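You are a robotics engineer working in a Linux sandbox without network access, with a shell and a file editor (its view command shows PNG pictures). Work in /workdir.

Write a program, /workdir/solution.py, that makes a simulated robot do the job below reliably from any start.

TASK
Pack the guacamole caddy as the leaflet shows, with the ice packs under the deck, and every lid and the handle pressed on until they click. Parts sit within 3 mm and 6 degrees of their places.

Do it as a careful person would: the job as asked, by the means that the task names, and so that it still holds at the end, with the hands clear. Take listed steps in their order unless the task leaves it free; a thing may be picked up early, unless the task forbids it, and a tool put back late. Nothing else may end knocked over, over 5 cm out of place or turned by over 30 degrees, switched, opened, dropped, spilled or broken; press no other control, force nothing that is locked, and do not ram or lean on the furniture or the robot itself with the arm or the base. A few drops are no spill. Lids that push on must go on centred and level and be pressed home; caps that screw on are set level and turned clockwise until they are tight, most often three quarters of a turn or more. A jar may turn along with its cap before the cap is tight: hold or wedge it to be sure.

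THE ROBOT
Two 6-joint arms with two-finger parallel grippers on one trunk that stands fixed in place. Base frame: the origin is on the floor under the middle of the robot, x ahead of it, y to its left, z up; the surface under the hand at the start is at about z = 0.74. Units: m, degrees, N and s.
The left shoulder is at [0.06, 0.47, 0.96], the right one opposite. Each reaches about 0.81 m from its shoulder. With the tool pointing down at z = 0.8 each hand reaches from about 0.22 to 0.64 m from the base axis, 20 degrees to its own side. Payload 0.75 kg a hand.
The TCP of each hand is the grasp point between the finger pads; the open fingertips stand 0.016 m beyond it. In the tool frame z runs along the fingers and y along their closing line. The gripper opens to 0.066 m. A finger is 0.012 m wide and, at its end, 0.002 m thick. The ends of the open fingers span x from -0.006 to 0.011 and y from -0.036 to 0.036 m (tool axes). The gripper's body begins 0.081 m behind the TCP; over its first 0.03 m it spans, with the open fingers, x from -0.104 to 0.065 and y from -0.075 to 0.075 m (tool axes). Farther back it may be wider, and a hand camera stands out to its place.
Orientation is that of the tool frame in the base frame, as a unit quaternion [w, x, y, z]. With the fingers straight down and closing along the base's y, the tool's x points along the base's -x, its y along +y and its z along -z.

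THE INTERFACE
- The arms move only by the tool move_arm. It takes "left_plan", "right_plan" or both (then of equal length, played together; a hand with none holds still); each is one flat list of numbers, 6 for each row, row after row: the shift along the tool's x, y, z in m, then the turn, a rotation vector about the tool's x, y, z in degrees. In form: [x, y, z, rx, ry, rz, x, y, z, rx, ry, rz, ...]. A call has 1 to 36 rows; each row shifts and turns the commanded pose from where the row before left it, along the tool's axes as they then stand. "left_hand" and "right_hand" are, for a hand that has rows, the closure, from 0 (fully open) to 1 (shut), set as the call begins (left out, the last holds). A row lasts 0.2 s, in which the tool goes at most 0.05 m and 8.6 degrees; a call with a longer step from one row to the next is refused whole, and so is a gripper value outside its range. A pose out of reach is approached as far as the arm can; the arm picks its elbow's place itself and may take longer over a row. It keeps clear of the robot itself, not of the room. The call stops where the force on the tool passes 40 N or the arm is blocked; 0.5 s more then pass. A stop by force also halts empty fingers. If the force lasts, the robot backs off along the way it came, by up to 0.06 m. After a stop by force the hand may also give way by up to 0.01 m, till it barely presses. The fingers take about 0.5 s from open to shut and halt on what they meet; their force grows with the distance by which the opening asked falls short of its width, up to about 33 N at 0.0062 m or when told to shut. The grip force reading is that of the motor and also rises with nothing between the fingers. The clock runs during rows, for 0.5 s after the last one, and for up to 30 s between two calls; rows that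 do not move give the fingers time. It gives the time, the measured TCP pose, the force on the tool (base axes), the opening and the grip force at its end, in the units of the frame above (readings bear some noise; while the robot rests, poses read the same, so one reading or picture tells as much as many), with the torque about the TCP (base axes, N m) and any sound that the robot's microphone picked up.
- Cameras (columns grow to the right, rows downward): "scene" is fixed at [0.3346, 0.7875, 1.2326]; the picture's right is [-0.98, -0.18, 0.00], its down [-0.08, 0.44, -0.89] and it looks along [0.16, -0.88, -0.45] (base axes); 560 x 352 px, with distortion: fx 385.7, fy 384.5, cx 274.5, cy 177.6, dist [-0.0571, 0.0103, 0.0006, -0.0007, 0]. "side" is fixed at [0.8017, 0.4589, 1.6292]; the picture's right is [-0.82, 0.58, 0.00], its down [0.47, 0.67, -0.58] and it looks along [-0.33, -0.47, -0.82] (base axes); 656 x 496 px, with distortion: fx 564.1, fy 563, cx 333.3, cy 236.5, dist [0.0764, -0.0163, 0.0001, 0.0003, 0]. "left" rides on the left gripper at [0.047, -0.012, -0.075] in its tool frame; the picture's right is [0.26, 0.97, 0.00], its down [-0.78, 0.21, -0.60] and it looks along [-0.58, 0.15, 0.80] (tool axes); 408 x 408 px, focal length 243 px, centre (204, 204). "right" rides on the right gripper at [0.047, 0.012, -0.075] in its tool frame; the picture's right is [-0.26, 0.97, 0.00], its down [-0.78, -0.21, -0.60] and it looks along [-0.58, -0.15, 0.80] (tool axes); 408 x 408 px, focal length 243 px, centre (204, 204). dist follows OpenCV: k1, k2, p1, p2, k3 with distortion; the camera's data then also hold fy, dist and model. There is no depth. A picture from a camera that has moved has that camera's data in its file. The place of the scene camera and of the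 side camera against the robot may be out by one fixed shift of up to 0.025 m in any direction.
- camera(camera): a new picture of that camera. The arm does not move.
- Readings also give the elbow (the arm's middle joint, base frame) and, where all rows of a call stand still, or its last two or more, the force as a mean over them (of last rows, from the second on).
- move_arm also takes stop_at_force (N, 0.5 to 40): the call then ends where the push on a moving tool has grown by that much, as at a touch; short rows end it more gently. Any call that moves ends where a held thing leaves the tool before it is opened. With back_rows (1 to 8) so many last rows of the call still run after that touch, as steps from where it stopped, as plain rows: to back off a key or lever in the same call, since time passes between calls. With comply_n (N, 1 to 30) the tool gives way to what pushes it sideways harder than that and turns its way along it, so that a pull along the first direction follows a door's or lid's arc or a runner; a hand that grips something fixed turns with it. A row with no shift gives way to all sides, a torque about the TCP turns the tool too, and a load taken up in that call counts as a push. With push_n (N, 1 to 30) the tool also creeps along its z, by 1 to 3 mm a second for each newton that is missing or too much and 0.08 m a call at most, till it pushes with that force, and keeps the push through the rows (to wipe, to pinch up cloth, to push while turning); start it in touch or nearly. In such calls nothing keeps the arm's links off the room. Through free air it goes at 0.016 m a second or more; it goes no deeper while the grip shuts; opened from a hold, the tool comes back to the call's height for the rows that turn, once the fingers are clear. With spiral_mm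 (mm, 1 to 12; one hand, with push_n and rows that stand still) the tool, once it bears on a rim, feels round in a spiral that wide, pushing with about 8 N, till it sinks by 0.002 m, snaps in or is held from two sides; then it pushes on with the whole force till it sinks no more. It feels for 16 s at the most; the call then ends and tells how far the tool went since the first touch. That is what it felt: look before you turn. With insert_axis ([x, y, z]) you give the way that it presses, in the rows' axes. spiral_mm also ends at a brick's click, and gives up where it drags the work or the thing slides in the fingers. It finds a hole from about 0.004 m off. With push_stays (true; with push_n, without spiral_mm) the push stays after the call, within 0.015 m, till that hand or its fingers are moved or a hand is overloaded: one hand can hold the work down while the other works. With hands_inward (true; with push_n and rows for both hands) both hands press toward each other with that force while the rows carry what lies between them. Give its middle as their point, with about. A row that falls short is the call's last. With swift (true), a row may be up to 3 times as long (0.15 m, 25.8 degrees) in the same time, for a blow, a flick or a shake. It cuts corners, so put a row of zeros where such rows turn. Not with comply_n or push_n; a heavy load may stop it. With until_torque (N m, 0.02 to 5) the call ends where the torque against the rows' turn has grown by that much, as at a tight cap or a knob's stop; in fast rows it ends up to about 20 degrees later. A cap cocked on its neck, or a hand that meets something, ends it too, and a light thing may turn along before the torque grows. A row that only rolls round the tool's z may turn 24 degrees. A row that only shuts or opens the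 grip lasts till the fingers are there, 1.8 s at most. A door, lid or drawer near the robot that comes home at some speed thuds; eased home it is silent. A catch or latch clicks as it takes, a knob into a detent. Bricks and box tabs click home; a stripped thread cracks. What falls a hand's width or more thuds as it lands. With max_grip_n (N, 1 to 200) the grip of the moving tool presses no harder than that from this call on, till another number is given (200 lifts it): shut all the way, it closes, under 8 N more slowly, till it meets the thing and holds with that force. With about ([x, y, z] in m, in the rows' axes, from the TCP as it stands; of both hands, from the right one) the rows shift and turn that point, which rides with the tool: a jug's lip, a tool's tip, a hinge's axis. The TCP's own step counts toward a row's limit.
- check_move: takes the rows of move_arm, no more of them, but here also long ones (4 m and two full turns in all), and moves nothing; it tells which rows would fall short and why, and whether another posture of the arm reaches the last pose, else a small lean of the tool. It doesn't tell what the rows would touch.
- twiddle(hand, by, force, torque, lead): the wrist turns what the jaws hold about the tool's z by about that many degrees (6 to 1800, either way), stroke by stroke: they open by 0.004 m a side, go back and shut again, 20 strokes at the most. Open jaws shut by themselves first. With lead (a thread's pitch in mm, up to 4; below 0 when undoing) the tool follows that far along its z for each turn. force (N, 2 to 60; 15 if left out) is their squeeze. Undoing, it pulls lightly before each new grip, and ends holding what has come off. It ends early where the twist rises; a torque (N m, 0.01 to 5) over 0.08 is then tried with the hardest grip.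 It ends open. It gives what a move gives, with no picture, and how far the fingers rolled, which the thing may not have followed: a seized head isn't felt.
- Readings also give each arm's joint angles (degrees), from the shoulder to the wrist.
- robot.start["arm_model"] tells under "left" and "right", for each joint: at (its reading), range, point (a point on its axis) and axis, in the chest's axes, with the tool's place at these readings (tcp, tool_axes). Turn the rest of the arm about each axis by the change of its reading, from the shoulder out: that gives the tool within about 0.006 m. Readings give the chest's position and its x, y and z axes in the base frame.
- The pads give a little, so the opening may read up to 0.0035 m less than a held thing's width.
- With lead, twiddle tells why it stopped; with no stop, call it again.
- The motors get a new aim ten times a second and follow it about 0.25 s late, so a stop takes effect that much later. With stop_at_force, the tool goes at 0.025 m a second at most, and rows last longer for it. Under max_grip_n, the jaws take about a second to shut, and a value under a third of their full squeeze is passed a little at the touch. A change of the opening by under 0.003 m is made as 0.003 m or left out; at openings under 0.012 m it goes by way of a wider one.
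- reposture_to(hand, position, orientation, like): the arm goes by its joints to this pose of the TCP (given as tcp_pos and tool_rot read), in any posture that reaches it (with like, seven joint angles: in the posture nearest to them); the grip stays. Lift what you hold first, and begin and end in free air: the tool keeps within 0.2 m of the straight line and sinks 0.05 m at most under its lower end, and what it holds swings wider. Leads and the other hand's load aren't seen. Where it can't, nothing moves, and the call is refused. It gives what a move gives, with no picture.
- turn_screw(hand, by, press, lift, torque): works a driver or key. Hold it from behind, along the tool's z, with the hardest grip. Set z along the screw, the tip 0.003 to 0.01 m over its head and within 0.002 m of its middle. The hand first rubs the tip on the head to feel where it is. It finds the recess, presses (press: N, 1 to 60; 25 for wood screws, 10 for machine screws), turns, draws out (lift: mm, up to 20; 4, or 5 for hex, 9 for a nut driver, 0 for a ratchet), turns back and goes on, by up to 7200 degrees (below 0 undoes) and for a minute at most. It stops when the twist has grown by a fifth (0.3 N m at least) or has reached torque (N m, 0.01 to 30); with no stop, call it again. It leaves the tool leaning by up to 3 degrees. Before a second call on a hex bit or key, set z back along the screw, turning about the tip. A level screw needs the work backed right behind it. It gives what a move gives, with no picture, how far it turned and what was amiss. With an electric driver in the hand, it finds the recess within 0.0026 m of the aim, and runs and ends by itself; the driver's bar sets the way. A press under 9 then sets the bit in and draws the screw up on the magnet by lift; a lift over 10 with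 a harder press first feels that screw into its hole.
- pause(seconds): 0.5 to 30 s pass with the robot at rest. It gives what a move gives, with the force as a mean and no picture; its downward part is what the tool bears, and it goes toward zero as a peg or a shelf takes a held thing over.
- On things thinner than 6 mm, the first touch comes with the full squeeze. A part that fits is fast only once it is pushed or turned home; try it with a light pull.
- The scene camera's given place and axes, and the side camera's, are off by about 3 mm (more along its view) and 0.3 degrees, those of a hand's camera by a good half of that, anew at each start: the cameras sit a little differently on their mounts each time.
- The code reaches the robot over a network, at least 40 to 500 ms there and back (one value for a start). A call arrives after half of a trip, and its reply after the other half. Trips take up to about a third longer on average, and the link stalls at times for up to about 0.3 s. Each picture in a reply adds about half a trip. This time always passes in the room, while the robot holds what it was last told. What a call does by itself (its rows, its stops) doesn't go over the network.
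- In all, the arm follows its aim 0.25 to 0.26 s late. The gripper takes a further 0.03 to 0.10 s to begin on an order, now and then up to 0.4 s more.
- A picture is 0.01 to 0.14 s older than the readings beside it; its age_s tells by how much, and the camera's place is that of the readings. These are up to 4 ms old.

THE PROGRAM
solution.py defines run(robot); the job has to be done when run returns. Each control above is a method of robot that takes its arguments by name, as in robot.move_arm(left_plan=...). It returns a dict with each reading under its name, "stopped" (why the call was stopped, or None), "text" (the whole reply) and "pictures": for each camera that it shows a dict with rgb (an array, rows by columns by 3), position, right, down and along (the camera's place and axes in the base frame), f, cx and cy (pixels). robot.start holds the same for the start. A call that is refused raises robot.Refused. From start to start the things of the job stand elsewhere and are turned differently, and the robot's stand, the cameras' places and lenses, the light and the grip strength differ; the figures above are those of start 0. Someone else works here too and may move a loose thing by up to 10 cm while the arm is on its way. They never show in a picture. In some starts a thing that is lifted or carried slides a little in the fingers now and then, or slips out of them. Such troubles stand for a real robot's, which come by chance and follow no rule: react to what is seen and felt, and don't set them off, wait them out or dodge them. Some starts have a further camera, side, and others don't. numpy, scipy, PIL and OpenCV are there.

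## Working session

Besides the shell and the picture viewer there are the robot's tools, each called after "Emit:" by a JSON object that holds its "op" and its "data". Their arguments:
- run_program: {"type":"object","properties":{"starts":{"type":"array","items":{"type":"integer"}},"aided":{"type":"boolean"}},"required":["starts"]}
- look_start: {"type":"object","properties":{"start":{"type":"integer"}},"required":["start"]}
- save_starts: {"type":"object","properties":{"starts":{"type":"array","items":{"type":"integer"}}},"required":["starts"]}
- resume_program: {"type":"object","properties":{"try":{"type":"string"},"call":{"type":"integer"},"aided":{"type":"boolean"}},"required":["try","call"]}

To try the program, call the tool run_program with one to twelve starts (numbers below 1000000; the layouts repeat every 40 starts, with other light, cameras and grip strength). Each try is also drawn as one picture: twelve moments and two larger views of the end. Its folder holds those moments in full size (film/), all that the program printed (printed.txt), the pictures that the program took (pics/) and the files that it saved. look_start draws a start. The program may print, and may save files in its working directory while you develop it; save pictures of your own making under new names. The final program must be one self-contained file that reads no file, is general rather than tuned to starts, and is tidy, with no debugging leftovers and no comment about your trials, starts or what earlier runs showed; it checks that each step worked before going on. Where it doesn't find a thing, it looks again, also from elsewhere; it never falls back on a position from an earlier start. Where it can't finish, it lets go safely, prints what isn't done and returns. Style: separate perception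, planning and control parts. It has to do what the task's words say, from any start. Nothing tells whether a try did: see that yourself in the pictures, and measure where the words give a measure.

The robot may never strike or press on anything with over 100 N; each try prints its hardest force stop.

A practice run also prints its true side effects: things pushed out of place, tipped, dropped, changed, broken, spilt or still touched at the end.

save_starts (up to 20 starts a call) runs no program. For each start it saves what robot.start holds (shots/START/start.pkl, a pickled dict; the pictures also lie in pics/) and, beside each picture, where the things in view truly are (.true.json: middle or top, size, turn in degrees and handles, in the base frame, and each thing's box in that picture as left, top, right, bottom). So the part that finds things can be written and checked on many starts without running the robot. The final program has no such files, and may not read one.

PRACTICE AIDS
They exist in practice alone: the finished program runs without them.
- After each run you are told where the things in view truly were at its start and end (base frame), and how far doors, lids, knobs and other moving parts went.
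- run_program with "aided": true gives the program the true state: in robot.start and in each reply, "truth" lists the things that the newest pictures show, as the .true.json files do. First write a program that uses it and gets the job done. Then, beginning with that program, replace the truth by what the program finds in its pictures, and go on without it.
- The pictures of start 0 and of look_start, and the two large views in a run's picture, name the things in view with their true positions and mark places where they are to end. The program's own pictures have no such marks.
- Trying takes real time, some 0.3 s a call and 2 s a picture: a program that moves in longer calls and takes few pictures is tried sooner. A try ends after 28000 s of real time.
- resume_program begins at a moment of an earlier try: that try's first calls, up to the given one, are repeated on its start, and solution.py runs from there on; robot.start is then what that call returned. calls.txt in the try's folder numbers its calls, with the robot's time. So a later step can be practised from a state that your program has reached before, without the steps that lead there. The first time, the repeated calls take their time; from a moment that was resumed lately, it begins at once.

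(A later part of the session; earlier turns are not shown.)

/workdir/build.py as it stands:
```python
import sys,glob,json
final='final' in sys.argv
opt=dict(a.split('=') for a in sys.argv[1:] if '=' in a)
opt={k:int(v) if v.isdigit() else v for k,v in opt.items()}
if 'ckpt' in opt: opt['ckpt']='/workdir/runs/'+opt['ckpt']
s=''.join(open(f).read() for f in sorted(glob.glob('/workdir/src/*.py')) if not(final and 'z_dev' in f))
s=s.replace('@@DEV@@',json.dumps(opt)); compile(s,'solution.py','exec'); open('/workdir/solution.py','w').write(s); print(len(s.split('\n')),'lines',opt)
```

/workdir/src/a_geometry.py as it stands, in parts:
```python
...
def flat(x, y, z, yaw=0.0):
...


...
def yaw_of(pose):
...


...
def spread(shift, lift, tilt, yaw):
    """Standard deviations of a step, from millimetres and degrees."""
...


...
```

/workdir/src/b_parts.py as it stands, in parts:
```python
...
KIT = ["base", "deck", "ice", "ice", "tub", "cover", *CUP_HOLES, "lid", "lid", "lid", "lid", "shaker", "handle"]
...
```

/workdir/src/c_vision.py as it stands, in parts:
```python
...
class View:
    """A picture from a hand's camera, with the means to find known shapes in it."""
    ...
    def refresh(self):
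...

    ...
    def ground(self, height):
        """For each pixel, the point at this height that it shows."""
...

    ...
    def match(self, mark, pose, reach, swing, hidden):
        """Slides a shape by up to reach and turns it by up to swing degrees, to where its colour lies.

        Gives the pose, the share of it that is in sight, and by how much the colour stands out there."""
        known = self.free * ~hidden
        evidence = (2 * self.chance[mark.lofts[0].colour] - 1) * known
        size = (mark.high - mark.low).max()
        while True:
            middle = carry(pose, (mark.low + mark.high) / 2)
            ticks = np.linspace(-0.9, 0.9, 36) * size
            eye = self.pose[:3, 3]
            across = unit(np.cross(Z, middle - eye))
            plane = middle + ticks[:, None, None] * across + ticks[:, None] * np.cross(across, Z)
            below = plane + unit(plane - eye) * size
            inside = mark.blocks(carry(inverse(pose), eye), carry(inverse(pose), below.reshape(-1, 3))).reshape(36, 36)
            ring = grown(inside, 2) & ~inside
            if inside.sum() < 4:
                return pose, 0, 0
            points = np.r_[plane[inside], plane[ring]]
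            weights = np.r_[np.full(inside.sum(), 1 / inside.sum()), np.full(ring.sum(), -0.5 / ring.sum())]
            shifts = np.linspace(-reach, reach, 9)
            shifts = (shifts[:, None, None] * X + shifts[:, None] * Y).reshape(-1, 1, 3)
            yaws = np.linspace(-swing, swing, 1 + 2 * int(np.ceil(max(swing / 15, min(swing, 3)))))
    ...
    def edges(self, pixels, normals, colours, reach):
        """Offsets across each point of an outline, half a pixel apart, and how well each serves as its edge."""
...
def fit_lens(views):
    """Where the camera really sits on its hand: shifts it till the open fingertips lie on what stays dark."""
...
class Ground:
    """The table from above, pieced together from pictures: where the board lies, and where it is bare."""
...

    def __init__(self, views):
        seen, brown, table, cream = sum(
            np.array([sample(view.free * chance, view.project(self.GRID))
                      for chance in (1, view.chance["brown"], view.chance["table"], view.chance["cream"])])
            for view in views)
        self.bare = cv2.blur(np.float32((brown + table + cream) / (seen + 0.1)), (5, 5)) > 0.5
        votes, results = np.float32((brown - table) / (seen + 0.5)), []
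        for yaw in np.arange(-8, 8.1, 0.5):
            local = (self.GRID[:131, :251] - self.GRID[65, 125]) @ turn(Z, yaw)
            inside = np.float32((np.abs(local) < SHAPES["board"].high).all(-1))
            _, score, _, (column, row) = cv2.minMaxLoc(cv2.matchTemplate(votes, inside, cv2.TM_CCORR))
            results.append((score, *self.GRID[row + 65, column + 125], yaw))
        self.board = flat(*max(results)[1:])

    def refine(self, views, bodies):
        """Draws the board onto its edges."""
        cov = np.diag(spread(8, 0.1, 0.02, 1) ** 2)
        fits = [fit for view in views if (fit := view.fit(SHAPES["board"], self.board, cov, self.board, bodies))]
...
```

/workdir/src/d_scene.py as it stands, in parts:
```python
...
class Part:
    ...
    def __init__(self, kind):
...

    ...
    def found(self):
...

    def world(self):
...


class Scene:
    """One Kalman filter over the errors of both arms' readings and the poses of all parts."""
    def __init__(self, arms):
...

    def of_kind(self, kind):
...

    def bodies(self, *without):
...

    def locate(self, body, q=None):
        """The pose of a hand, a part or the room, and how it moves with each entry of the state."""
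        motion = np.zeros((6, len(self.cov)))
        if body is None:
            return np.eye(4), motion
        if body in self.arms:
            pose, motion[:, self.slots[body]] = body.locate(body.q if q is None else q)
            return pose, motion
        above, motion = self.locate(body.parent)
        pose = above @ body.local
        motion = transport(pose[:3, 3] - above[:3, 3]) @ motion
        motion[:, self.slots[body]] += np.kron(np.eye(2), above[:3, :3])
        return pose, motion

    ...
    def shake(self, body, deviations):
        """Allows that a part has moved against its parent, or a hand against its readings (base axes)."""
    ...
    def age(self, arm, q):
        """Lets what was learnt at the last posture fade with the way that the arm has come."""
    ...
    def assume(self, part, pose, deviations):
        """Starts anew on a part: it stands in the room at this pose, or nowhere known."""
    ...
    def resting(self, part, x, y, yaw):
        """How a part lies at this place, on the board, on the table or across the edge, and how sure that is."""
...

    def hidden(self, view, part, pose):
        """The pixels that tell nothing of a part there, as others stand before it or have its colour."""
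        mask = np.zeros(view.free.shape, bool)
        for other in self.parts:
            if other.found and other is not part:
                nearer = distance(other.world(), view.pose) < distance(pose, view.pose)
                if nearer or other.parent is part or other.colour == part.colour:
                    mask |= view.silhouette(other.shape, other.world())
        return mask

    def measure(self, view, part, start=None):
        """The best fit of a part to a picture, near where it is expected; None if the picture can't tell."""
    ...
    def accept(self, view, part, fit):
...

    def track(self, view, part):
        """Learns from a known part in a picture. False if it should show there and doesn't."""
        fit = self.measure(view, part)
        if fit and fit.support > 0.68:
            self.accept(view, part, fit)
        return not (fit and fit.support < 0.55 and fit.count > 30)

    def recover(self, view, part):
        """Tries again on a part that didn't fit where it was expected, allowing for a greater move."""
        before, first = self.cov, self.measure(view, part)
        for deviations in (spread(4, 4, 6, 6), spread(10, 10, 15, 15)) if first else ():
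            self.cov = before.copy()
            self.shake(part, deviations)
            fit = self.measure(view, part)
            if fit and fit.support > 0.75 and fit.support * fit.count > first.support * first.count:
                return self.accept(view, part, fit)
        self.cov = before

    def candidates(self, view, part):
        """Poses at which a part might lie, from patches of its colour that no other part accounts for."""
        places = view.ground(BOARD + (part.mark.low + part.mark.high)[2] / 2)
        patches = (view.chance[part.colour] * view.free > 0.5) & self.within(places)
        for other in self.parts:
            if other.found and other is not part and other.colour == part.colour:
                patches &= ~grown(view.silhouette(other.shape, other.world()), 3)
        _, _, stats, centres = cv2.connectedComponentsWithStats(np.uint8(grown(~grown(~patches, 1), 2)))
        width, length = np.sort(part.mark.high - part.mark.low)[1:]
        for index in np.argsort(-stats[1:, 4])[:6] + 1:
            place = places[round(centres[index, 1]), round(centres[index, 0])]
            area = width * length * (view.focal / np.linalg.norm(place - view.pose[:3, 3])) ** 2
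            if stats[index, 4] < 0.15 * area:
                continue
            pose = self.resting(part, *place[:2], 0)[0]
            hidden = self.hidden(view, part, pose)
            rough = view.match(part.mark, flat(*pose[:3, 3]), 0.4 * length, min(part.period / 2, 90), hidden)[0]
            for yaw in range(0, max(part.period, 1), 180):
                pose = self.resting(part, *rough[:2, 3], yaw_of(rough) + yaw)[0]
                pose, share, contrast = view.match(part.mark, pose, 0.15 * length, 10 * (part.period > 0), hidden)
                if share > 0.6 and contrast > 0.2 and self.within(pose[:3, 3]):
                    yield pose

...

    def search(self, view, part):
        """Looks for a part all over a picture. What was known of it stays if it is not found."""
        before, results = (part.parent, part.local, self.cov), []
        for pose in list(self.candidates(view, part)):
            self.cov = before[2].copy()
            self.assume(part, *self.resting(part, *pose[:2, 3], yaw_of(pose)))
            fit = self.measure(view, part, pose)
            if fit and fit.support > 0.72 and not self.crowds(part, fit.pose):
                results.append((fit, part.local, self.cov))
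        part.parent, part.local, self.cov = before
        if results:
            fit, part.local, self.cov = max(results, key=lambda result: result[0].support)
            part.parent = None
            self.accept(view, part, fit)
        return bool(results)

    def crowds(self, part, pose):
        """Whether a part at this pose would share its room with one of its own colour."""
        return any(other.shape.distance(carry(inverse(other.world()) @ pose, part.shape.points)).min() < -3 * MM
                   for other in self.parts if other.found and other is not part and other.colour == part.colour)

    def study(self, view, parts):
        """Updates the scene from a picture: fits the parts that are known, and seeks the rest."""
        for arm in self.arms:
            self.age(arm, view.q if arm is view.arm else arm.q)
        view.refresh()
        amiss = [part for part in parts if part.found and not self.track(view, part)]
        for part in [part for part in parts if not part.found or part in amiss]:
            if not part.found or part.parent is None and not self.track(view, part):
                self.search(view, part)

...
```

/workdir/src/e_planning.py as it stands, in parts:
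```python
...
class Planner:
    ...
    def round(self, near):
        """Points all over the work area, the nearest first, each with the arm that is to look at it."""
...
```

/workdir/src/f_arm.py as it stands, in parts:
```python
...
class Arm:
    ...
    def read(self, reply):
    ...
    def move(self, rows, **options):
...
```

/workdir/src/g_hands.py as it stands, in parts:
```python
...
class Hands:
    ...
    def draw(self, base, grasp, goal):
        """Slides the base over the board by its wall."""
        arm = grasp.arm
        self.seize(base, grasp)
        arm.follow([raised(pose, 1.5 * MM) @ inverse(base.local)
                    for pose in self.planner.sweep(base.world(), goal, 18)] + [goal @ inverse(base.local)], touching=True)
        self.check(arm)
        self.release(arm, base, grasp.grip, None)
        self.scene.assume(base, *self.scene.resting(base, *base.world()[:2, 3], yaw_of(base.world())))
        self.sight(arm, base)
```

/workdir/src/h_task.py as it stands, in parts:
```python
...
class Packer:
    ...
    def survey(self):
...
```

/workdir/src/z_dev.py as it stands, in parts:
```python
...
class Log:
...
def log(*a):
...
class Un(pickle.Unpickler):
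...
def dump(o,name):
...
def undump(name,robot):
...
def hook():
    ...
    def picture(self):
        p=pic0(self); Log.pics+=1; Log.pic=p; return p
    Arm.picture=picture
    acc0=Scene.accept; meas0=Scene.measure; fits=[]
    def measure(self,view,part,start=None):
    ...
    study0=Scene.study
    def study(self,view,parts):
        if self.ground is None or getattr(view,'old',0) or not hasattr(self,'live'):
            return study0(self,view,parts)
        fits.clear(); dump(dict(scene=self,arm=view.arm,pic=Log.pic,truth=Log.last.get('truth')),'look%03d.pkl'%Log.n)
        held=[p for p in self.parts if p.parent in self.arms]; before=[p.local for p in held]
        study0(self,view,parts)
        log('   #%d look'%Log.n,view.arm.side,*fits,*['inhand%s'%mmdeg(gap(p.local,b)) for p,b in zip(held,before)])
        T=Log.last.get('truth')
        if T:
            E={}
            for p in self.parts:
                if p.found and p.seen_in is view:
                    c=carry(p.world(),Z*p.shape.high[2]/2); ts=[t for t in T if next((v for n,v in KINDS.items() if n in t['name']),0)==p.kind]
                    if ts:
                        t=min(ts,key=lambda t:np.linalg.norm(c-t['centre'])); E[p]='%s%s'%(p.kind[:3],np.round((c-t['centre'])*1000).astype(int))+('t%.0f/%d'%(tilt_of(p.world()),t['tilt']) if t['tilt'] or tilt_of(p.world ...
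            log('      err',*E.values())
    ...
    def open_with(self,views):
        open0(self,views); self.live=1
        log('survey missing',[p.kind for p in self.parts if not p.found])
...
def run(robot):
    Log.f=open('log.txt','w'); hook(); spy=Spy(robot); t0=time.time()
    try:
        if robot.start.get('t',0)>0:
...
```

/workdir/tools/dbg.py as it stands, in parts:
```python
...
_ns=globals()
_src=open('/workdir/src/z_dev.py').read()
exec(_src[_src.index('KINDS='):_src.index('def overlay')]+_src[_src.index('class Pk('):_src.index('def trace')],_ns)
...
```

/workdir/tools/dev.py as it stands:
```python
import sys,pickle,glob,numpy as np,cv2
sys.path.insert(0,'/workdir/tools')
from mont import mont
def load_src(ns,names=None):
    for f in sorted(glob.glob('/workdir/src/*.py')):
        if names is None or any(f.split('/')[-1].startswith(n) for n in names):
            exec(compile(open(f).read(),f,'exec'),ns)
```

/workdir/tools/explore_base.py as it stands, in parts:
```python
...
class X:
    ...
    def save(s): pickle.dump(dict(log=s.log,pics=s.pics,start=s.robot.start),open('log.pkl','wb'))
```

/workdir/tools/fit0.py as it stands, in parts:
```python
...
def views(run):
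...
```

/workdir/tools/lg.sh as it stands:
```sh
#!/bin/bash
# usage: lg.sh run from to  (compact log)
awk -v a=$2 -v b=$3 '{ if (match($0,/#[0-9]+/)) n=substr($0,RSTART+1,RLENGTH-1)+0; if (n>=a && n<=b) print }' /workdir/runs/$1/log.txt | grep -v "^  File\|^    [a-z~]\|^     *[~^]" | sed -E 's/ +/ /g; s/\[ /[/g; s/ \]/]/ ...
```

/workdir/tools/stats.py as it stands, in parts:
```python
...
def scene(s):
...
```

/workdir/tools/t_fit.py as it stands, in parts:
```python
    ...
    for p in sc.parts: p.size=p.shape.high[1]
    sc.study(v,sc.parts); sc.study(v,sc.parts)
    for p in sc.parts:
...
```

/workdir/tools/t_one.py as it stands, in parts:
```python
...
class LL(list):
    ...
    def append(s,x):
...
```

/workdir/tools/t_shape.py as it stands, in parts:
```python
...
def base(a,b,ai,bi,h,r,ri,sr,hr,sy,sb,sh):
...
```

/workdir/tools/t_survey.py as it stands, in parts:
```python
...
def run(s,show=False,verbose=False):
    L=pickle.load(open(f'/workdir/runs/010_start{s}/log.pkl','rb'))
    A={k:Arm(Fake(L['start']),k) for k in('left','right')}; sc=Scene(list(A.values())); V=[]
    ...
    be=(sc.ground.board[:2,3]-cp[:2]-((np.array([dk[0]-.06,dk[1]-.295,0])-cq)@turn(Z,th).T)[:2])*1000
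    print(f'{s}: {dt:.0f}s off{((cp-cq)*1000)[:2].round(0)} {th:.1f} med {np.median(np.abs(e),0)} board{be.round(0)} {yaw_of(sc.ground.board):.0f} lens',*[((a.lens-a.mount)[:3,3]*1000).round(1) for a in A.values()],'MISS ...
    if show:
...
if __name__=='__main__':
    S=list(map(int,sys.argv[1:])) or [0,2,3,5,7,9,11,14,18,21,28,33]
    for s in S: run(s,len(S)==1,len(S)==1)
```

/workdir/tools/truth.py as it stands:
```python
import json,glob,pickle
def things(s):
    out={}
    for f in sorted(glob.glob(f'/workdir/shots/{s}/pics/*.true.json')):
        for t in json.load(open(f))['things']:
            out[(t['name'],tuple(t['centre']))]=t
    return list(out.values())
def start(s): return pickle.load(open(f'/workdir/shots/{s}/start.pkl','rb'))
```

View /workdir/view/a.png

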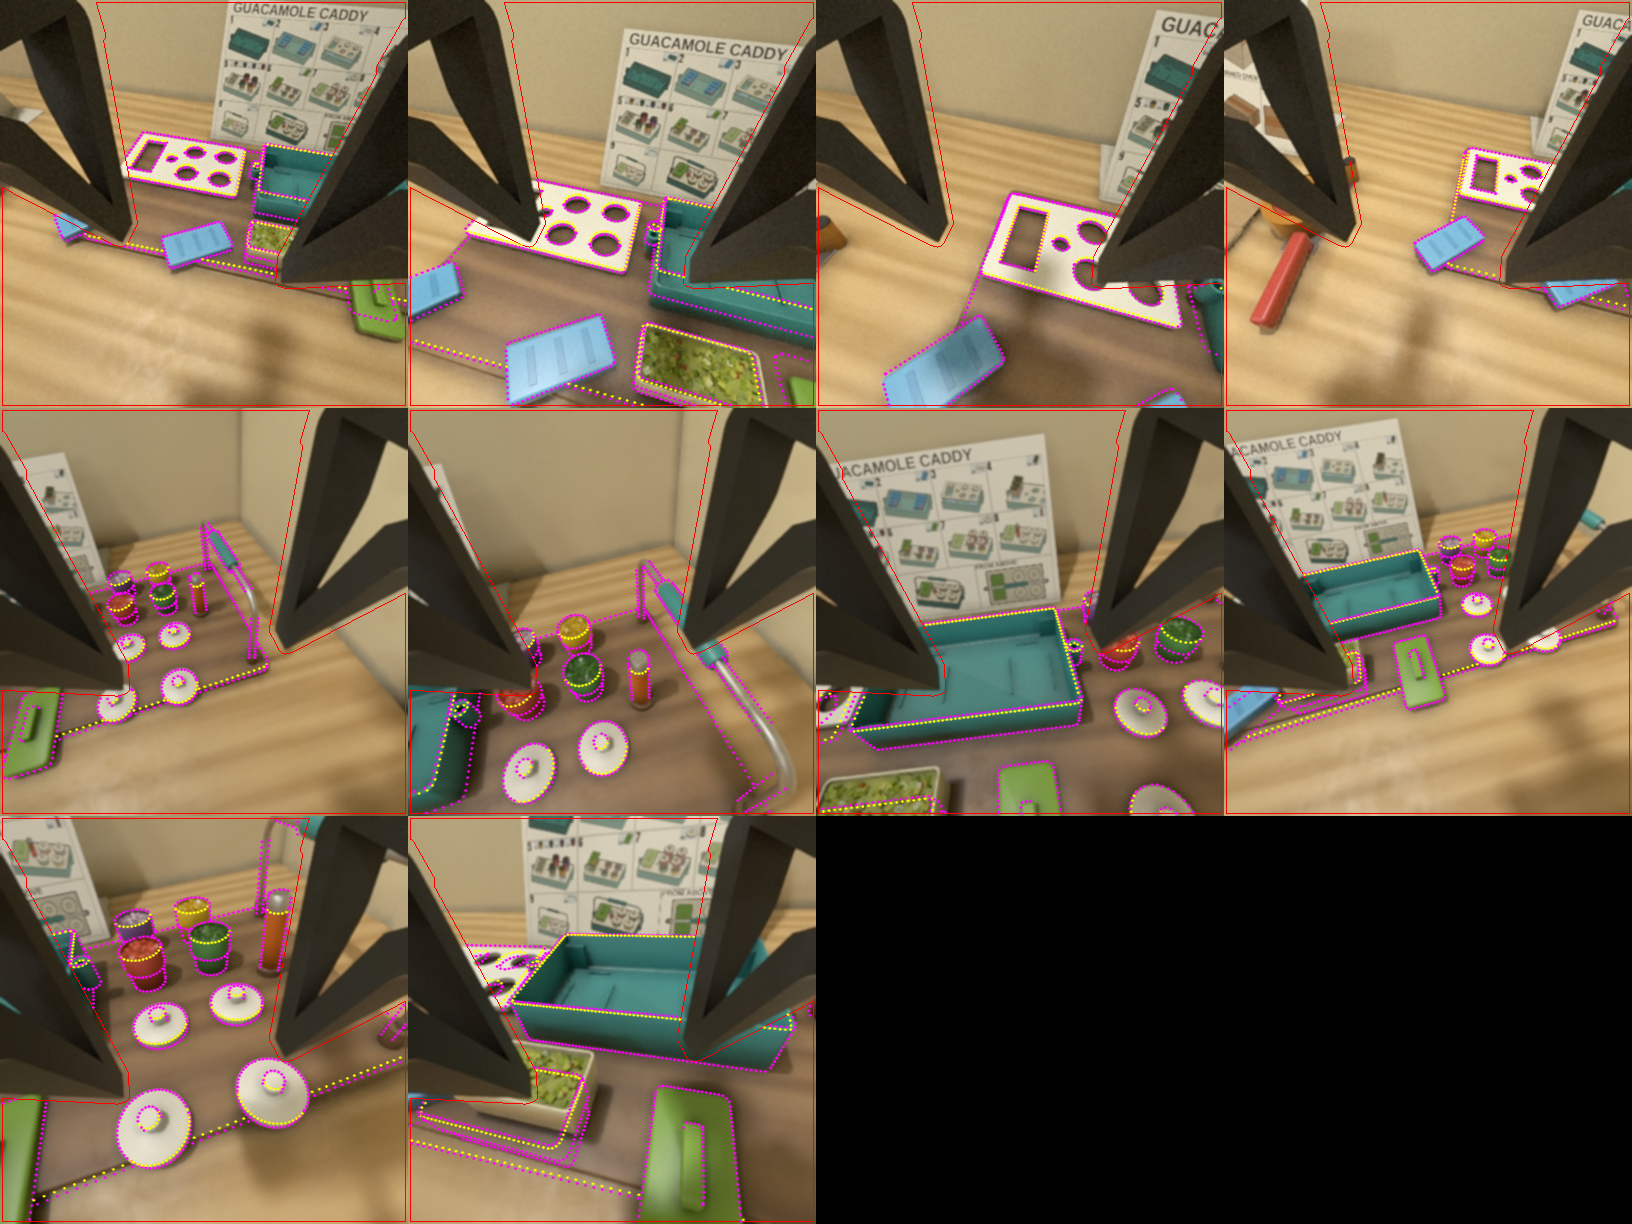

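```bash
cd /workdir; python - <<'E'
s=open('src/d_scene.py').read()
a=s.index('    def recover('); b=s.index('    def candidates(')
s=s[:a]+'''    def recover(self, view, part):
        """Tries again on a part that didn't fit where it was expected, allowing for a greater move."""
        before, first = self.save(), self.measure(view, part)
        for deviations in (spread(4, 4, 6, 6), spread(10, 10, 15, 15)) if first else ():
            self.shake(part, deviations)
            fit = self.measure(view, part)
            if fit and fit.support > 0.75 and fit.support * fit.count > first.support * first.count:
                return self.accept(view, part, fit)
            self.restore(before)

'''+s[b:]
a=s.index('    def search('); b=s.index('    def crowds(')
s=s[:a]+'''    def search(self, view, part, least):
        """Looks for a part all over a picture. What was known of it stays if it is not found."""
        before, results = self.save(), []
        for pose in list(self.candidates(view, part)):
            self.assume(part, *self.resting(part, *pose[:2, 3], yaw_of(pose)))
            fit = self.measure(view, part, pose)
            if fit and fit.support > least and not self.crowds(part, fit.pose):
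                results.append((fit, self.save()))
            self.restore(before)
        if results:
            fit, state = max(results, key=lambda result: result[0].support)
            self.restore(state)
            self.accept(view, part, fit)

'''+s[b:]
s=s.replace('''    def locate(self, body, q=None):''','''    def save(self):
        return (self.cov.copy(), self.ground, [arm.error.copy() for arm in self.arms],
                [(part.parent, part.local) for part in self.parts])

    def restore(self, state):
        self.cov, self.ground = state[0].copy(), state[1]
        for arm, error in zip(self.arms, state[2]):
            arm.error = error.copy()
        for part, (parent, local) in zip(self.parts, state[3]):
            part.parent, part.local = parent, local

    def locate(self, body, q=None):''')
s=s.replace('''    def track(self, view, part):''','''    def track(self, view, part, least):''').replace("if fit and fit.support > 0.68:","if fit and fit.support > least:")
a=s.index('    def study(')
s=s[:a]+'''    def turn_to(self, view):
        for arm in self.arms:
            self.age(arm, view.q if arm is view.arm else arm.q)
        view.refresh()

    def study(self, view, least=0.7):
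        """Updates the scene from a picture: fits the parts that are known, and seeks the rest."""
        self.turn_to(view)
        amiss = [part for part in self.parts if part.found and not self.track(view, part, least)]
        for part in [part for part in self.parts if not part.found or part in amiss]:
            if not part.found or part.parent is None and not self.track(view, part, least):
                self.search(view, part, least + 0.03)

    def look(self, arm):
        view = View(arm, arm.picture())
        self.study(view)
        return view

    def agreement(self, view):
        """How well the scene explains a picture."""
        self.turn_to(view)
        fits = [self.measure(view, part) for part in self.parts if part.found]
        return sum(np.sqrt(fit.count) * (fit.support - 0.6) for fit in fits if fit)

    def open_with(self, views):
        """Works through the first pictures. As one early misfit can mislead all others, it does so in several orders."""
        for arm in self.arms:
            arm.lens = fit_lens([view for view in views if view.arm is arm])
        blank, trials = self.save(), []
        for order in (views, views[::-1], views[2::3] + views[1::3] + views[::3]):
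            self.restore(blank)
            for least in (0.8, 0.7):
                self.cov = 4 * self.cov if self.ground else self.cov
                for view in order:
                    self.study(view, least)
                self.ground = Ground(views, self.bodies())
            trials.append((sum(map(self.agreement, views)), self.save()))
        self.restore(max(trials, key=lambda trial: trial[0])[1])
'''
open('src/d_scene.py','w').write(s)
s=open('src/c_vision.py').read()
s=s.replace('''    def __init__(self, views):
        seen,''','''    def __init__(self, views, bodies):
        for view in views:
            view.refresh()
        seen,''').replace('''        self.board = flat(*max(results)[1:])

    def refine(self, views, bodies):
        """Draws the board onto its edges."""
        cov =''','''        self.board = flat(*max(results)[1:])
        cov =''')
open('src/c_vision.py','w').write(s)
s=open('src/z_dev.py').read()
s=s.replace('''    def study(self,view,parts):
        if self.ground is None or getattr(view,'old',0) or not hasattr(self,'live'):
            return study0(self,view,parts)''','''    def study(self,view,least=.7):
        if not hasattr(self,'live'): return study0(self,view,least)''').replace("study0(self,view,parts)","study0(self,view,least)")
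s=s.replace('''        p=pic0(self); Log.pics+=1; Log.pic=p; return p''','''        p=pic0(self); Log.pics+=1; Log.pic=p
        if Log.pics<=8: Log.sv=getattr(Log,'sv',[])+[dict(side=self.side,pic=p,width=self.width)]
        return p''')
s=s.replace('''        open0(self,views); self.live=1''','''        pickle.dump(dict(start=self.arms[0].robot.start,pics=Log.sv),open('survey.pkl','wb')); open0(self,views); self.live=1''')
open('src/z_dev.py','w').write(s)
import glob,re
for f in glob.glob('tools/*.py'):
    t=open(f).read(); u=t.replace('sc.study(v,sc.parts)','sc.study(v)')
    if f.endswith('t_survey.py'):
        u=u.replace("L=pickle.load(open(f'/workdir/runs/010_start{s}/log.pkl','rb'))","f=f'010_start{s}/log.pkl' if s.isdigit() else s+'/survey.pkl'; L=pickle.load(open('/workdir/runs/'+f,'rb')); s=int(f.split('start')[1].split('/')[0])%40")
        u=u.replace("S=list(map(int,sys.argv[1:])) or [0,2,3,5,7,9,11,14,18,21,28,33]","S=[a.split('runs/')[-1].rstrip('/') for a in sys.argv[1:]] or list(map(str,[0,2,3,5,7,9,11,14,18,21,28,33]))")
        u=u.replace("    t0=time.time()\n","    t0=time.time(); AG=[]; ag0=Scene.agreement\n    sc.agreement=lambda v:(AG.append(ag0(sc,v)),AG[-1])[1]\n").replace("{yaw_of(sc.ground.board):.0f} lens',*[((a.lens-a.mount)[:3,3]*1000).round(1) for a in A.values()]","ag{np.reshape(AG,(3,-1)).sum(1).round()}'")
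    if u!=t: open(f,'w').write(u)
E
cd tools;  python t_survey.py 2>&1 | cut -c1-250
```

```text
0: 25s off[4. 2.] 0.2 med [0.23 0.3  0.15] board[-0. -0.] ag[161. 163. 163.] MISSING []
2: 28s off[ 2. -2.] -0.2 med [0.25 0.35 0.17] board[-0. -1.] ag[146. 142. 146.] MISSING [] ice[0.4 0.7 0.8]t0/16 cover[-1.3  0.8  2.8]t11/9
3: 22s off[-2. -1.] -0.4 med [0.28 0.59 0.29] board[-0.  0.] ag[142. 139. 142.] MISSING [] ice[0.7 1.3 3.7]t1/8 ice[-0.4  2.7  0.7]t0/0
5: 27s off[-1.  1.] 0.3 med [0.31 0.25 0.3 ] board[ 1. -1.] ag[152. 151. 154.] MISSING [] ice[-3.1  0.6  4.7]t17/11
7: 27s off[5. 0.] 0.1 med [0.22 0.36 0.09] board[-0.  0.] ag[131. 152. 153.] MISSING []
9: 40s off[-2. -1.] -0.1 med [0.25 0.42 0.19] board[-0. -1.] ag[157. 157. 161.] MISSING []
11: 57s off[3. 2.] 0.3 med [0.22 0.36 0.22] board[-0.  1.] ag[131. 129. 131.] MISSING [] ice[ 0.2 -0.2  2.9]t0/10
14: 54s off[ 3. -0.] 0.3 med [0.28 0.5  0.21] board[-0.  1.] ag[139. 141. 139.] MISSING [] ice[-0.8  1.1  4.2]t0/8
18: 37s off[5. 3.] 0.3 med [0.54 0.4  0.13] board[-0.  1.] ag[139. 145. 121.] MISSING [] ice[-0.3  3.3 -0. ]t0/0 cover[ 2.5 -0.4  0.3]t1/12
21: 45s off[7. 8.] 1.0 med [0.29 0.51 0.18] board[-0. -0.] ag[141. 140. 140.] MISSING []
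28: 46s off[0. 2.] 0.3 med [0.15 0.18 0.14] board[0. 0.] ag[124. 128. 128.] MISSING ['tub']
33: 47s off[2. 4.] 0.2 med [0.32 0.77 0.39] board[-1. -1.] ag[145. 145. 145.] MISSING [] ice[-0.4  2.4  0.9]t0/0 ice[-0.3  2.7  3.9]t0/13
```

```bash
cd /workdir; python - <<'E'
s=open('src/d_scene.py').read()
a=s.index('        blank, trials = self.save(), []')
s=s[:a]+'''        blank, trials = self.save(), []
        for order in (views, views[::-1], views[2::3] + views[1::3] + views[::3]):
            self.restore(blank)
            for view in order:
                self.study(view, 0.8)
            trials.append((sum(map(self.agreement, views)), self.save()))
        self.restore(max(trials, key=lambda trial: trial[0])[1])
        self.ground = Ground(views, self.bodies())
        self.cov *= 4
        for part in self.parts:
            if part.found:
                self.stand(part)
        for view in views:
            self.study(view)
        self.ground = Ground(views, self.bodies())
'''
s=s.replace('''    def hidden(self, view''','''    def stand(self, part):
        """Starts anew on a part that rests about where it is thought to be."""
        self.assume(part, *self.resting(part, *part.world()[:2, 3], yaw_of(part.world())))

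    def hidden(self, view''')
s=s.replace("(self.cov.copy(), self.ground, [arm","(self.cov.copy(), [arm").replace('''        self.cov, self.ground = state[0].copy(), state[1]
        for arm, error in zip(self.arms, state[2]):''','''        self.cov = state[0].copy()
        for arm, error in zip(self.arms, state[1]):''').replace("zip(self.parts, state[3])","zip(self.parts, state[2])").replace("return (self.cov.copy(), [arm.error.copy() for arm in self.arms],\n                [(part.parent, part.local) for part in self.parts])","return self.cov.copy(), [arm.error.copy() for arm in self.arms], [(p.parent, p.local) for p in self.parts]")
open('src/d_scene.py','w').write(s)
s=open('src/g_hands.py').read()
s=s.replace("        self.scene.assume(base, *self.scene.resting(base, *base.world()[:2, 3], yaw_of(base.world())))\n","        self.scene.stand(base)\n")
open('src/g_hands.py','w').write(s)
E
cd tools;  (python t_survey.py 0 2 3 5 7 9 & python t_survey.py 11 14 18 21 28 33; wait) 2>&1 | cut -c1-250
```

```text
0: 45s off[6. 2.] 0.3 med [0.2  0.33 0.06] board[ 0. -0.] ag[149. 150. 149.] MISSING []
11: 53s off[ 2. -0.] 0.2 med [0.34 0.49 0.07] board[-1.  1.] ag[106. 117. 112.] MISSING [] cover[0.5 1.  4.6]t6/0
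2: 51s off[ 1. -3.] -0.3 med [0.24 0.34 0.08] board[-0. -0.] ag[117. 123. 121.] MISSING [] cover[-1.  -0.7  4.5]t8/9
14: 54s off[ 4. -0.] 0.2 med [0.39 0.45 0.08] board[-0.  1.] ag[125. 124. 124.] MISSING [] ice[-0.5  1.7  5.6]t12/8 cover[-1.4 -0.4  6. ]t7/0
3: 46s off[-1. -1.] -0.3 med [0.28 0.63 0.11] board[-0. -0.] ag[144. 119. 143.] MISSING [] ice[-0.4  2.4  0.2]t0/0
18: 44s off[3. 2.] 0.2 med [0.23 0.33 0.06] board[-0.  1.] ag[135. 133. 130.] MISSING [] handle[-3.3 -1.1 -0. ]t0/0
5: 44s off[-1.  1.] 0.2 med [0.32 0.38 0.09] board[ 0. -2.] ag[138. 136. 143.] MISSING [] ice[-1.5  3.9  0.1]t14/11
21: 48s off[7. 6.] 0.9 med [0.24 0.48 0.07] board[-0. -0.] ag[128. 134. 129.] MISSING []
7: 42s off[ 4. -0.] 0.1 med [0.28 0.4  0.05] board[-0.  1.] ag[113. 135. 135.] MISSING []
28: 48s off[-1.  2.] 0.3 med [0.24 0.15 0.07] board[0. 0.] ag[115. 109. 109.] MISSING ['tub']
9: 43s off[ 1. -2.] -0.1 med [0.31 0.5  0.06] board[-0. -1.] ag[156. 144. 146.] MISSING []
33: 44s off[1. 3.] 0.2 med [0.39 0.55 0.17] board[-0. -1.] ag[130. 130. 130.] MISSING [] ice[-0.9  2.8  4.2]t17/13
```

```bash
cd /workdir/tools; env | grep -i "thread\|PYTHON"; cat > x.py <<'E'
from t_survey import *
import cProfile,pstats
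cProfile.run("run('0')",'/tmp/p'); pstats.Stats('/tmp/p').sort_stats('cumtime').print_stats(22)
E
python x.py | grep -v "^$" | cut -c1-130 | tail -24
```

```text
PYTHONDONTWRITEBYTECODE=1
   List reduced from 468 to 22 due to restriction <22>
   ncalls  tottime  percall  cumtime  percall filename:lineno(function)
        1    0.000    0.000   24.182   24.182 {built-in method builtins.exec}
        1    0.001    0.001   24.182   24.182 <string>:1(<module>)
        1    0.001    0.001   24.181   24.181 /workdir/tools/t_survey.py:3(run)
        1    0.000    0.000   23.761   23.761 /workdir/src/d_scene.py:284(open_with)
       40    0.003    0.000   21.177    0.529 /workdir/src/d_scene.py:265(study)
      226    0.005    0.000   18.296    0.081 /workdir/src/d_scene.py:241(search)
      341    0.111    0.000   15.757    0.046 /workdir/src/d_scene.py:210(candidates)
      860    2.899    0.003   14.215    0.017 /workdir/src/c_vision.py:101(match)
      949    0.035    0.000    6.259    0.007 /workdir/src/d_scene.py:170(measure)
    11511    3.097    0.000    5.417    0.000 /workdir/src/c_vision.py:77(project)
      650    0.042    0.000    4.950    0.008 /workdir/src/c_vision.py:190(fit)
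    15954    1.222    0.000    4.473    0.000 /workdir/src/a_geometry.py:179(blocks)
      414    0.002    0.000    2.822    0.007 /workdir/src/d_scene.py:193(track)
     3786    0.062    0.000    2.416    0.001 /workdir/src/a_geometry.py:164(distance)
    53014    2.380    0.000    2.398    0.000 /workdir/src/a_geometry.py:45(carry)
    10185    1.565    0.000    2.325    0.000 /workdir/src/a_geometry.py:136(distance)
 1176/883    0.032    0.000    2.156    0.002 {built-in method builtins.sum}
     1166    0.214    0.000    1.737    0.001 /workdir/src/c_vision.py:136(outline)
       30    0.000    0.000    1.623    0.054 /workdir/tools/t_survey.py:7(<lambda>)
       30    0.002    0.000    1.622    0.054 /workdir/src/d_scene.py:278(agreement)
      226    1.298    0.006    1.464    0.006 /workdir/src/c_vision.py:81(ground)
    12180    0.317    0.000    1.374    0.000 /workdir/src/c_vision.py:50(sample)
```

```bash
cd /workdir; python - <<'E'
s=open('src/d_scene.py').read()
s=s.replace('''        for part in [part for part in self.parts if not part.found or part in amiss]:
            if not part.found or part.parent is None and not self.track(view, part, least):
                self.search(view, part, least + 0.03)
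''','''        for part in amiss:
            if part.parent is None and not self.track(view, part, least):
                self.search(view, part, least + 0.03)
        for kind in dict.fromkeys(KIT):
            for part in [part for part in self.of_kind(kind) if not part.found]:
                self.search(view, part, least + 0.03)
                if not part.found:
                    break
''')
open('src/d_scene.py','w').write(s)
s=open('src/c_vision.py').read()
s=s.replace("np.linspace(-0.9, 0.9, 36) * size","np.linspace(-0.9, 0.9, 30) * size").replace(".reshape(36, 36)",".reshape(30, 30)")
open('src/c_vision.py','w').write(s)
E
cd tools;  python t_survey.py 0 21 | cut -c1-250; cd ..;  python build.py ckpt=015_start0/ckpt061.pkl
```

```text
0: 14s off[6. 1.] 0.2 med [0.21 0.38 0.07] board[ 0. -0.] ag[148. 149. 147.] MISSING []
21: 16s off[6. 6.] 0.9 med [0.23 0.47 0.07] board[-0. -0.] ag[122. 133. 125.] MISSING [] ice[-0.5  0.8  2.2]t1/0
1844 lines {'ckpt': '/workdir/runs/015_start0/ckpt061.pkl'}
```

Emit:
{"op": "resume_program", "data": {"try": "015_start0", "call": 61, "aided": true}}

```text
start 0: the program ran to its end; ended at 828 s after 392 calls; force stops 0; side effects: caddy cover is still touched; picture: runs/017_start0/film.png
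truly, at the start (base frame, m): blue ice pack middle [0.489, 0.295, 0.761], turned -26.0 degrees; blue ice pack middle [0.465, 0.118, 0.761], turned -20.0 degrees; white cup deck middle [0.65, 0.195, 0.765], turned -90.0 degrees; guacamole tub middle [0.459, -0.057, 0.777], turned 67.0 degrees; red tomato cup middle [0.63, -0.305, 0.777], turned -90.0 degrees; purple onion cup middle [0.712, -0.305, 0.777], turned -90.0 degrees; green cilantro cup middle [0.648, -0.418, 0.777], turned 2.0 degrees; yellow corn cup middle [0.712, -0.39, 0.777], turned -90.0 degrees; orange chili shaker middle [0.59, -0.455, 0.8], turned -90.0 degrees; green tub cover middle [0.472, -0.178, 0.764], turned 0.0 degrees; white cup lid middle [0.546, -0.305, 0.764], turned -90.0 degrees; white cup lid middle [0.546, -0.392, 0.764], turned -90.0 degrees; white cup lid middle [0.416, -0.299, 0.761], turned 38.0 degrees; white cup lid middle [0.414, -0.433, 0.761], turned -99.0 degrees; carrying handle middle [0.59, -0.508, 0.825], turned 0.0 degrees; teal caddy base middle [0.62, -0.1, 0.78], turned -90.0 degrees
truly, at the end (base frame, m): blue ice pack middle [0.477, -0.053, 0.765], turned 108.0 degrees; blue ice pack middle [0.527, -0.199, 0.767], turned -72.0 degrees; white cup deck middle [0.5, -0.126, 0.8], turned -72.0 degrees; guacamole tub middle [0.474, -0.049, 0.804], turned 108.0 degrees; red tomato cup middle [0.539, -0.131, 0.803], turned -67.0 degrees; purple onion cup middle [0.561, -0.198, 0.804], turned -41.0 degrees; green cilantro cup middle [0.471, -0.152, 0.803], turned 80.0 degrees; yellow corn cup middle [0.494, -0.221, 0.803], turned -20.0 degrees; orange chili shaker middle [0.59, -0.455, 0.8], turned -90.0 degrees; green tub cover middle [0.474, -0.049, 0.834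], turned 108.0 degrees; white cup lid middle [0.546, -0.305, 0.764], turned -90.0 degrees; white cup lid middle [0.546, -0.392, 0.764], turned -90.0 degrees; white cup lid middle [0.416, -0.299, 0.761], turned 39.0 degrees; white cup lid middle [0.414, -0.433, 0.761], turned -99.0 degrees; carrying handle middle [0.59, -0.508, 0.825], turned 0.0 degrees; teal caddy base middle [0.501, -0.126, 0.78], turned -72.0 degrees
#453 TROUBLE the cover did not click
lf.packed)])
    ~~~~~~~~~^^^^^^^^^^^^^^^^^^^^^^^^^^^^^^
  File "solution.py", line 1669, in fill
    self.hands.put(part, grasp, seat)
    ~~~~~~~~~~~~~~^^^^^^^^^^^^^^^^^^^
  File "solution.py", line 1750, in g
    try: r=f(self,*a,**k)
           ~^^^^^^^^^^^^^
  File "solution.py", line 1570, in put
    raise Trouble(f"the {part.kind} did not click")
<run_path>.Trouble: the cover did not click

calls 453 pics 93 t 828.3 real 905 cpu 32
```

View /workdir/runs/017_start0/film.png

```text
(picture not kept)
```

```bash
cd /workdir/tools; grep "==\|SEATED\|sink\b.*[0-9]$\|TROUBLE\|recover\|!call" ../runs/017_start0/log.txt | cut -c1-130 | sed -E 's/ +/ /g'; ./lg.sh 017_start0 428 460
```

```text
== call 61 t 0 packed 0 cpu 0.4
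 recover base False [0. 0. 0. 0. 0. 0.]
== call 73 t 144.7 packed 0 cpu 1.7
 -> sink 0.00223
== call 93 t 187.9 packed 0 cpu 5.6
 -> sink 0.002606
SEATED ice [ 0.9 -3. 2.5] tilt 1.1 yaw 0.0
== call 122 t 243.0 packed 1 cpu 6.7
 -> sink 0.001688
== call 140 t 284.3 packed 1 cpu 10.7
 -> sink 0.001181
SEATED ice [-0.7 0.4 0.1] tilt 0.7 yaw -0.2
== call 165 t 333.0 packed 2 cpu 11.9
 -> sink 0.001993
== call 185 t 376.1 packed 2 cpu 14.0
 recover base False [0. 0. 0. 0. 0. 0.]
 recover base False [0. 0. 0. 0. 0. 0.]
 recover base False [0. 0. 0. 0. 0. 0.]
 recover base False [0. 0. 0. 0. 0. 0.]
 recover base False [0. 0. 0. 0. 0. 0.]
 recover base False [0. 0. 0. 0. 0. 0.]
 -> sink 0.0001854
SEATED deck [-0.9 -0.5 -0.2] tilt 0.2 yaw -0.1
== call 235 t 457.5 packed 3 cpu 16.3
 -> sink 0.0006332
SEATED tub [ 0.2 -1. 0.2] tilt 0.3 yaw 0.2
== call 264 t 509.1 packed 4 cpu 18.3
 -> sink -3.925e-05
SEATED red [-0.8 -0.2 -1.4] tilt 1.1 yaw -0.1
== call 302 t 572.0 packed 5 cpu 20.6
 -> sink 0.0005018
SEATED purple [ 0.6 0.5 -0.8] tilt 0.8 yaw -0.3
== call 350 t 646.9 packed 6 cpu 23.8
 -> sink -4.537e-05
SEATED green [ 0.4 0.4 -1.9] tilt 1.8 yaw 0.0
== call 375 t 694.5 packed 7 cpu 26.0
 -> sink 0.0006333
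SEATED yellow [ 0.2 -0.4 -1.2] tilt 2.1 yaw 0.4
== call 415 t 761.9 packed 8 cpu 29.3
 recover tub False [0. 0. 0. 0. 0. 0.]
 recover tub False [0. 0. 0. 0. 0. 0.]
 recover tub False [0. 0. 0. 0. 0. 0.]
 recover tub False [0. 0. 0. 0. 0. 0.]
 recover tub False [0. 0. 0. 0. 0. 0.]
 recover tub False [0. 0. 0. 0. 0. 0.]
 -> sink 0.0002657
TROUBLE the cover did not click
 #428 trim moved [-0.5 -0.5 -5.4] err [-0.5 0 -4.4 -0.1 0.3 0.1] F [2.7 3.6 0.9] w 12.9
 #429 trim moved [0.3 -0.3 3.] err [-0.1 -0.3 -1.4 0 0.1 0.1] F [3.1 3.4 -1.2] w 12.9
 #430 trim moved [-0.4 -0.6 -0.9] err [-0.5 -1. -2.3 -0.1 0.1 -0.2] F [1.3 -0.9 -1.4] w 12.9
 #431 trim moved [-0.2 1.3 1.3] err [-0.7 0.6 -0.9 0.4 0 0.1] F [4.5 6. 0] w 12.9
 #432 look right bas:136/0.87 dec:72/0.95 cov:85/0.92 red:51/0.90 gre:39/0.81 inhand[0 0 0 0 -0.1 0]
 err bas[6 -1 1] dec[5 -2 0] cov[6 -1 -1]t1/1 red[6 -1 0]t1/0 gre[5 -1 0]t2/0
 recover tub False [0 0 0 0 0 0]
 #433 trim moved [-0.3 -0.9 1.3] err [-1. -0.9 0.1 0.1 0.1 -0.2] F [1.2 0 -1.2] w 12.9
 #434 trim moved [0.3 0.2 -0.8] err [-0.7 -0.6 -0.7 0.2 0 -0.1] F [3.9 3. -0.6] w 12.9
 #435 trim moved [0.3 0.3 0] err [-0.3 -0.3 -0.8 0.4 -0.1 -0.1] F [3.7 5. 0.2] w 12.9
 #436 trim moved [-0.9 -1.1 -1.6] err [-1.3 -1.4 -2.4 0.2 0 0.2] F [4.5 5.6 -0.6] w 12.9
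 #437 look right bas:134/0.90 dec:74/0.93 cov:85/0.91 red:50/0.89 gre:40/0.81 inhand[0 0 0 0.1 0 0]
 err bas[6 -1 1] dec[5 -2 0] cov[6 -2 0]t1/1 red[6 -1 0]t1/0 gre[5 -1 0]t2/0
 recover tub False [0 0 0 0 0 0]
 #438 trim moved [0.6 0.3 0.1] err [-0.9 -1.3 -2.4 0.2 -0.2 0.3] F [-0.3 0.9 -1.6] w 12.9
 #439 trim moved [0.1 1. 1.7] err [-1.1 -0.4 -0.7 -0.1 0.4 0] F [-1.2 -0.7 -0.8] w 12.9
 #440 trim moved [1.3 0.2 0.2] err [0.4 -0.2 -0.5 -0.1 0.1 0] F [-3.3 -3.4 -1.2] w 12.9
 #441 look right bas:134/0.86 dec:72/0.94 cov:85/0.92 red:51/0.91 gre:40/0.82 inhand[0 0 0 0 0 0]
 err bas[6 -1 1] dec[5 -2 0] cov[5 -1 0]t1/1 red[6 -1 0]t1/0 gre[5 -1 0]t2/0
 recover tub False [0 0 0 0 0 0]
 #442 look right bas:134/0.88 dec:72/0.93 cov:85/0.92 red:52/0.91 gre:40/0.82 inhand[0 0 0 0 0 0]
 err bas[6 -1 1] dec[5 -2 0] cov[5 -1 0]t1/1 red[6 -1 0]t1/0 gre[5 -1 0]t2/0
 recover tub False [0 0 0 0 0 0]
 #443 look right bas:135/0.87 dec:71/0.95 cov:85/0.92 red:52/0.92 gre:39/0.80 inhand[0 0 0 0 0 0]
 err bas[6 -1 1] dec[5 -2 0] cov[5 -1 0]t0/1 red[6 -1 0]t1/0 gre[5 -2 0]t2/0
 recover tub False [0 0 0 0 0 0]
 #444 look right bas:137/0.88 dec:71/0.95 cov:85/0.92 red:52/0.91 gre:40/0.78 inhand[0 0 0 0 0 0]
 err bas[6 -1 1] dec[6 -2 0] cov[5 -1 -1]t0/1 red[6 -1 0]t1/0 gre[5 -2 0]t2/0
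 recover tub False [0 0 0 0 0 0]
 #444 t806 sink right cover 
 #445 trim moved [-0.2 -0.4 -4.7] err [-0.1 -0.4 1.3 0 0 0] F [-0.5 -1.6 -0.6] w 12.9
 #446 trim moved [0.7 0.8 -1.9] err [0.5 0.4 4.1 -0.1 0 0] F [-4.3 -5.5 -1.1] w 12.9
 #447 trim moved [0 -0.3 -0.8] err [0.5 0.1 3.5 -0.2 0 0] F [-3.1 -3.5 -1.9] w 12.9
 #448 trim moved [0.1 0.2 -2.2] err [0.5 0.2 1.3 -0.3 0.2 0.1] F [-3.5 -4.1 1.6] w 12.9
 -> sink 0.0002657
 #448 t815 snap right cover
 #449 press 10 moved [-0.3 -0.3 -1.4] err [-0.3 -0.3 -1.4 -0.1 0 0] F [4.7 4.7 3.2] w 12.9
 #450 press 16 moved [-0.3 -0.5 0.3] err [-0.3 -0.5 0.3 -0.1 0.1 -0.1] F [-2.8 -3.3 -1.9] w 12.9
 #451 press 22 moved [-0.1 -0.3 1.1] err [-0.1 -0.3 1.1 0.1 0.1 0] F [-3.8 -4.8 -3.2] w 12.9
 #452 press 28 moved [-0.1 -0.1 4.4] err [-0.1 -0.1 4.4 -0.1 0 0] F [-4.6 -4.6 -3.7] w 12.9
 #453 press 34 moved [-0.8 -1.4 -5.8] err [-0.8 -1.4 -5.8 -0.4 0.5 -0.1] F [-3.8 -4.3 -4.] w 12.9
 -> snap False
TROUBLE the cover did not click
Traceback (most recent call last):
<run_path>.Trouble: the cover did not click
```

```bash
cd /workdir/runs/017_start0; ls | grep -v "look\|ckpt" ; tail -12 calls.txt | cut -c1-260; grep -il "click\|sound" *.txt; ls film | head -20; cd ../../tools; python - <<'E'
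from dbg import *
d=undump('/workdir/runs/017_start0/look444.pkl',None); print([t for t in d['truth'] if 'cover' in t['name'] or 'guac' in t['name']])
E
```

```text
calls.txt
film
film.png
log.txt
moves.pkl
pics
printed.txt
solution.py
442 807.3 s camera
443 807.9 s camera
444 808.5 s camera
445 810.4 s move_arm
446 812.2 s move_arm
447 813.8 s move_arm
448 815.3 s move_arm
449 817.9 s move_arm
450 820.5 s move_arm
451 823.1 s move_arm
452 825.8 s move_arm
453 828.3 s move_arm
log.txt
printed.txt
00_117s.png
01_142s.png
02_174s.png
03_219s.png
04_266s.png
05_314s.png
06_370s.png
07_436s.png
08_509s.png
09_630s.png
10_739s.png
11_828s.png
[{'name': 'guacamole tub', 'centre': [0.476, -0.047, 0.803], 'size': [0.054, 0.114, 0.05], 'yaw': 108.0, 'tilt': 0, 'foot_top_z': [0.778, 0.828]}, {'name': 'green tub cover', 'centre': [0.476, -0.047, 0.845], 'size': [0.061, 0.121, 0.024], 'yaw': 108.0, 'tilt': 1, 'foot_top_z': [0.832, 0.857]}]
```

```bash
cd /workdir; cat > solution.py <<'E'
import numpy as np
from scipy.spatial.transform import Rotation
def run(robot):
    s=robot.start; print([k for k in s if 'left' not in k and 'right' not in k])
    q=s['right_tool_rot']; R=Rotation.from_quat([*q[1:],q[0]]).as_matrix(); ax=(R.T@[0,0,-1]).tolist(); print(np.round(ax,2),s['right_tcp_pos'])
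    for n in (5,10,15,22,30):
        r=robot.move_arm(right_plan=[0]*6*8,push_n=n,insert_axis=ax)
        t=[l for l in r['text'].split('\n') if not l.startswith(('left','right','chest','t:'))]
        print(n,r['t'],r['right_tcp_pos'],r['right_ft_force'],t,[k for k in r if 'left' not in k and 'right' not in k and k not in s])
        T=robot.camera(camera='right')['truth']; print('  ',[(t['centre'],t['tilt']) for t in T if 'cover' in t['name'] or 'guac' in t['name']])
E
```

```text
(no output)
```

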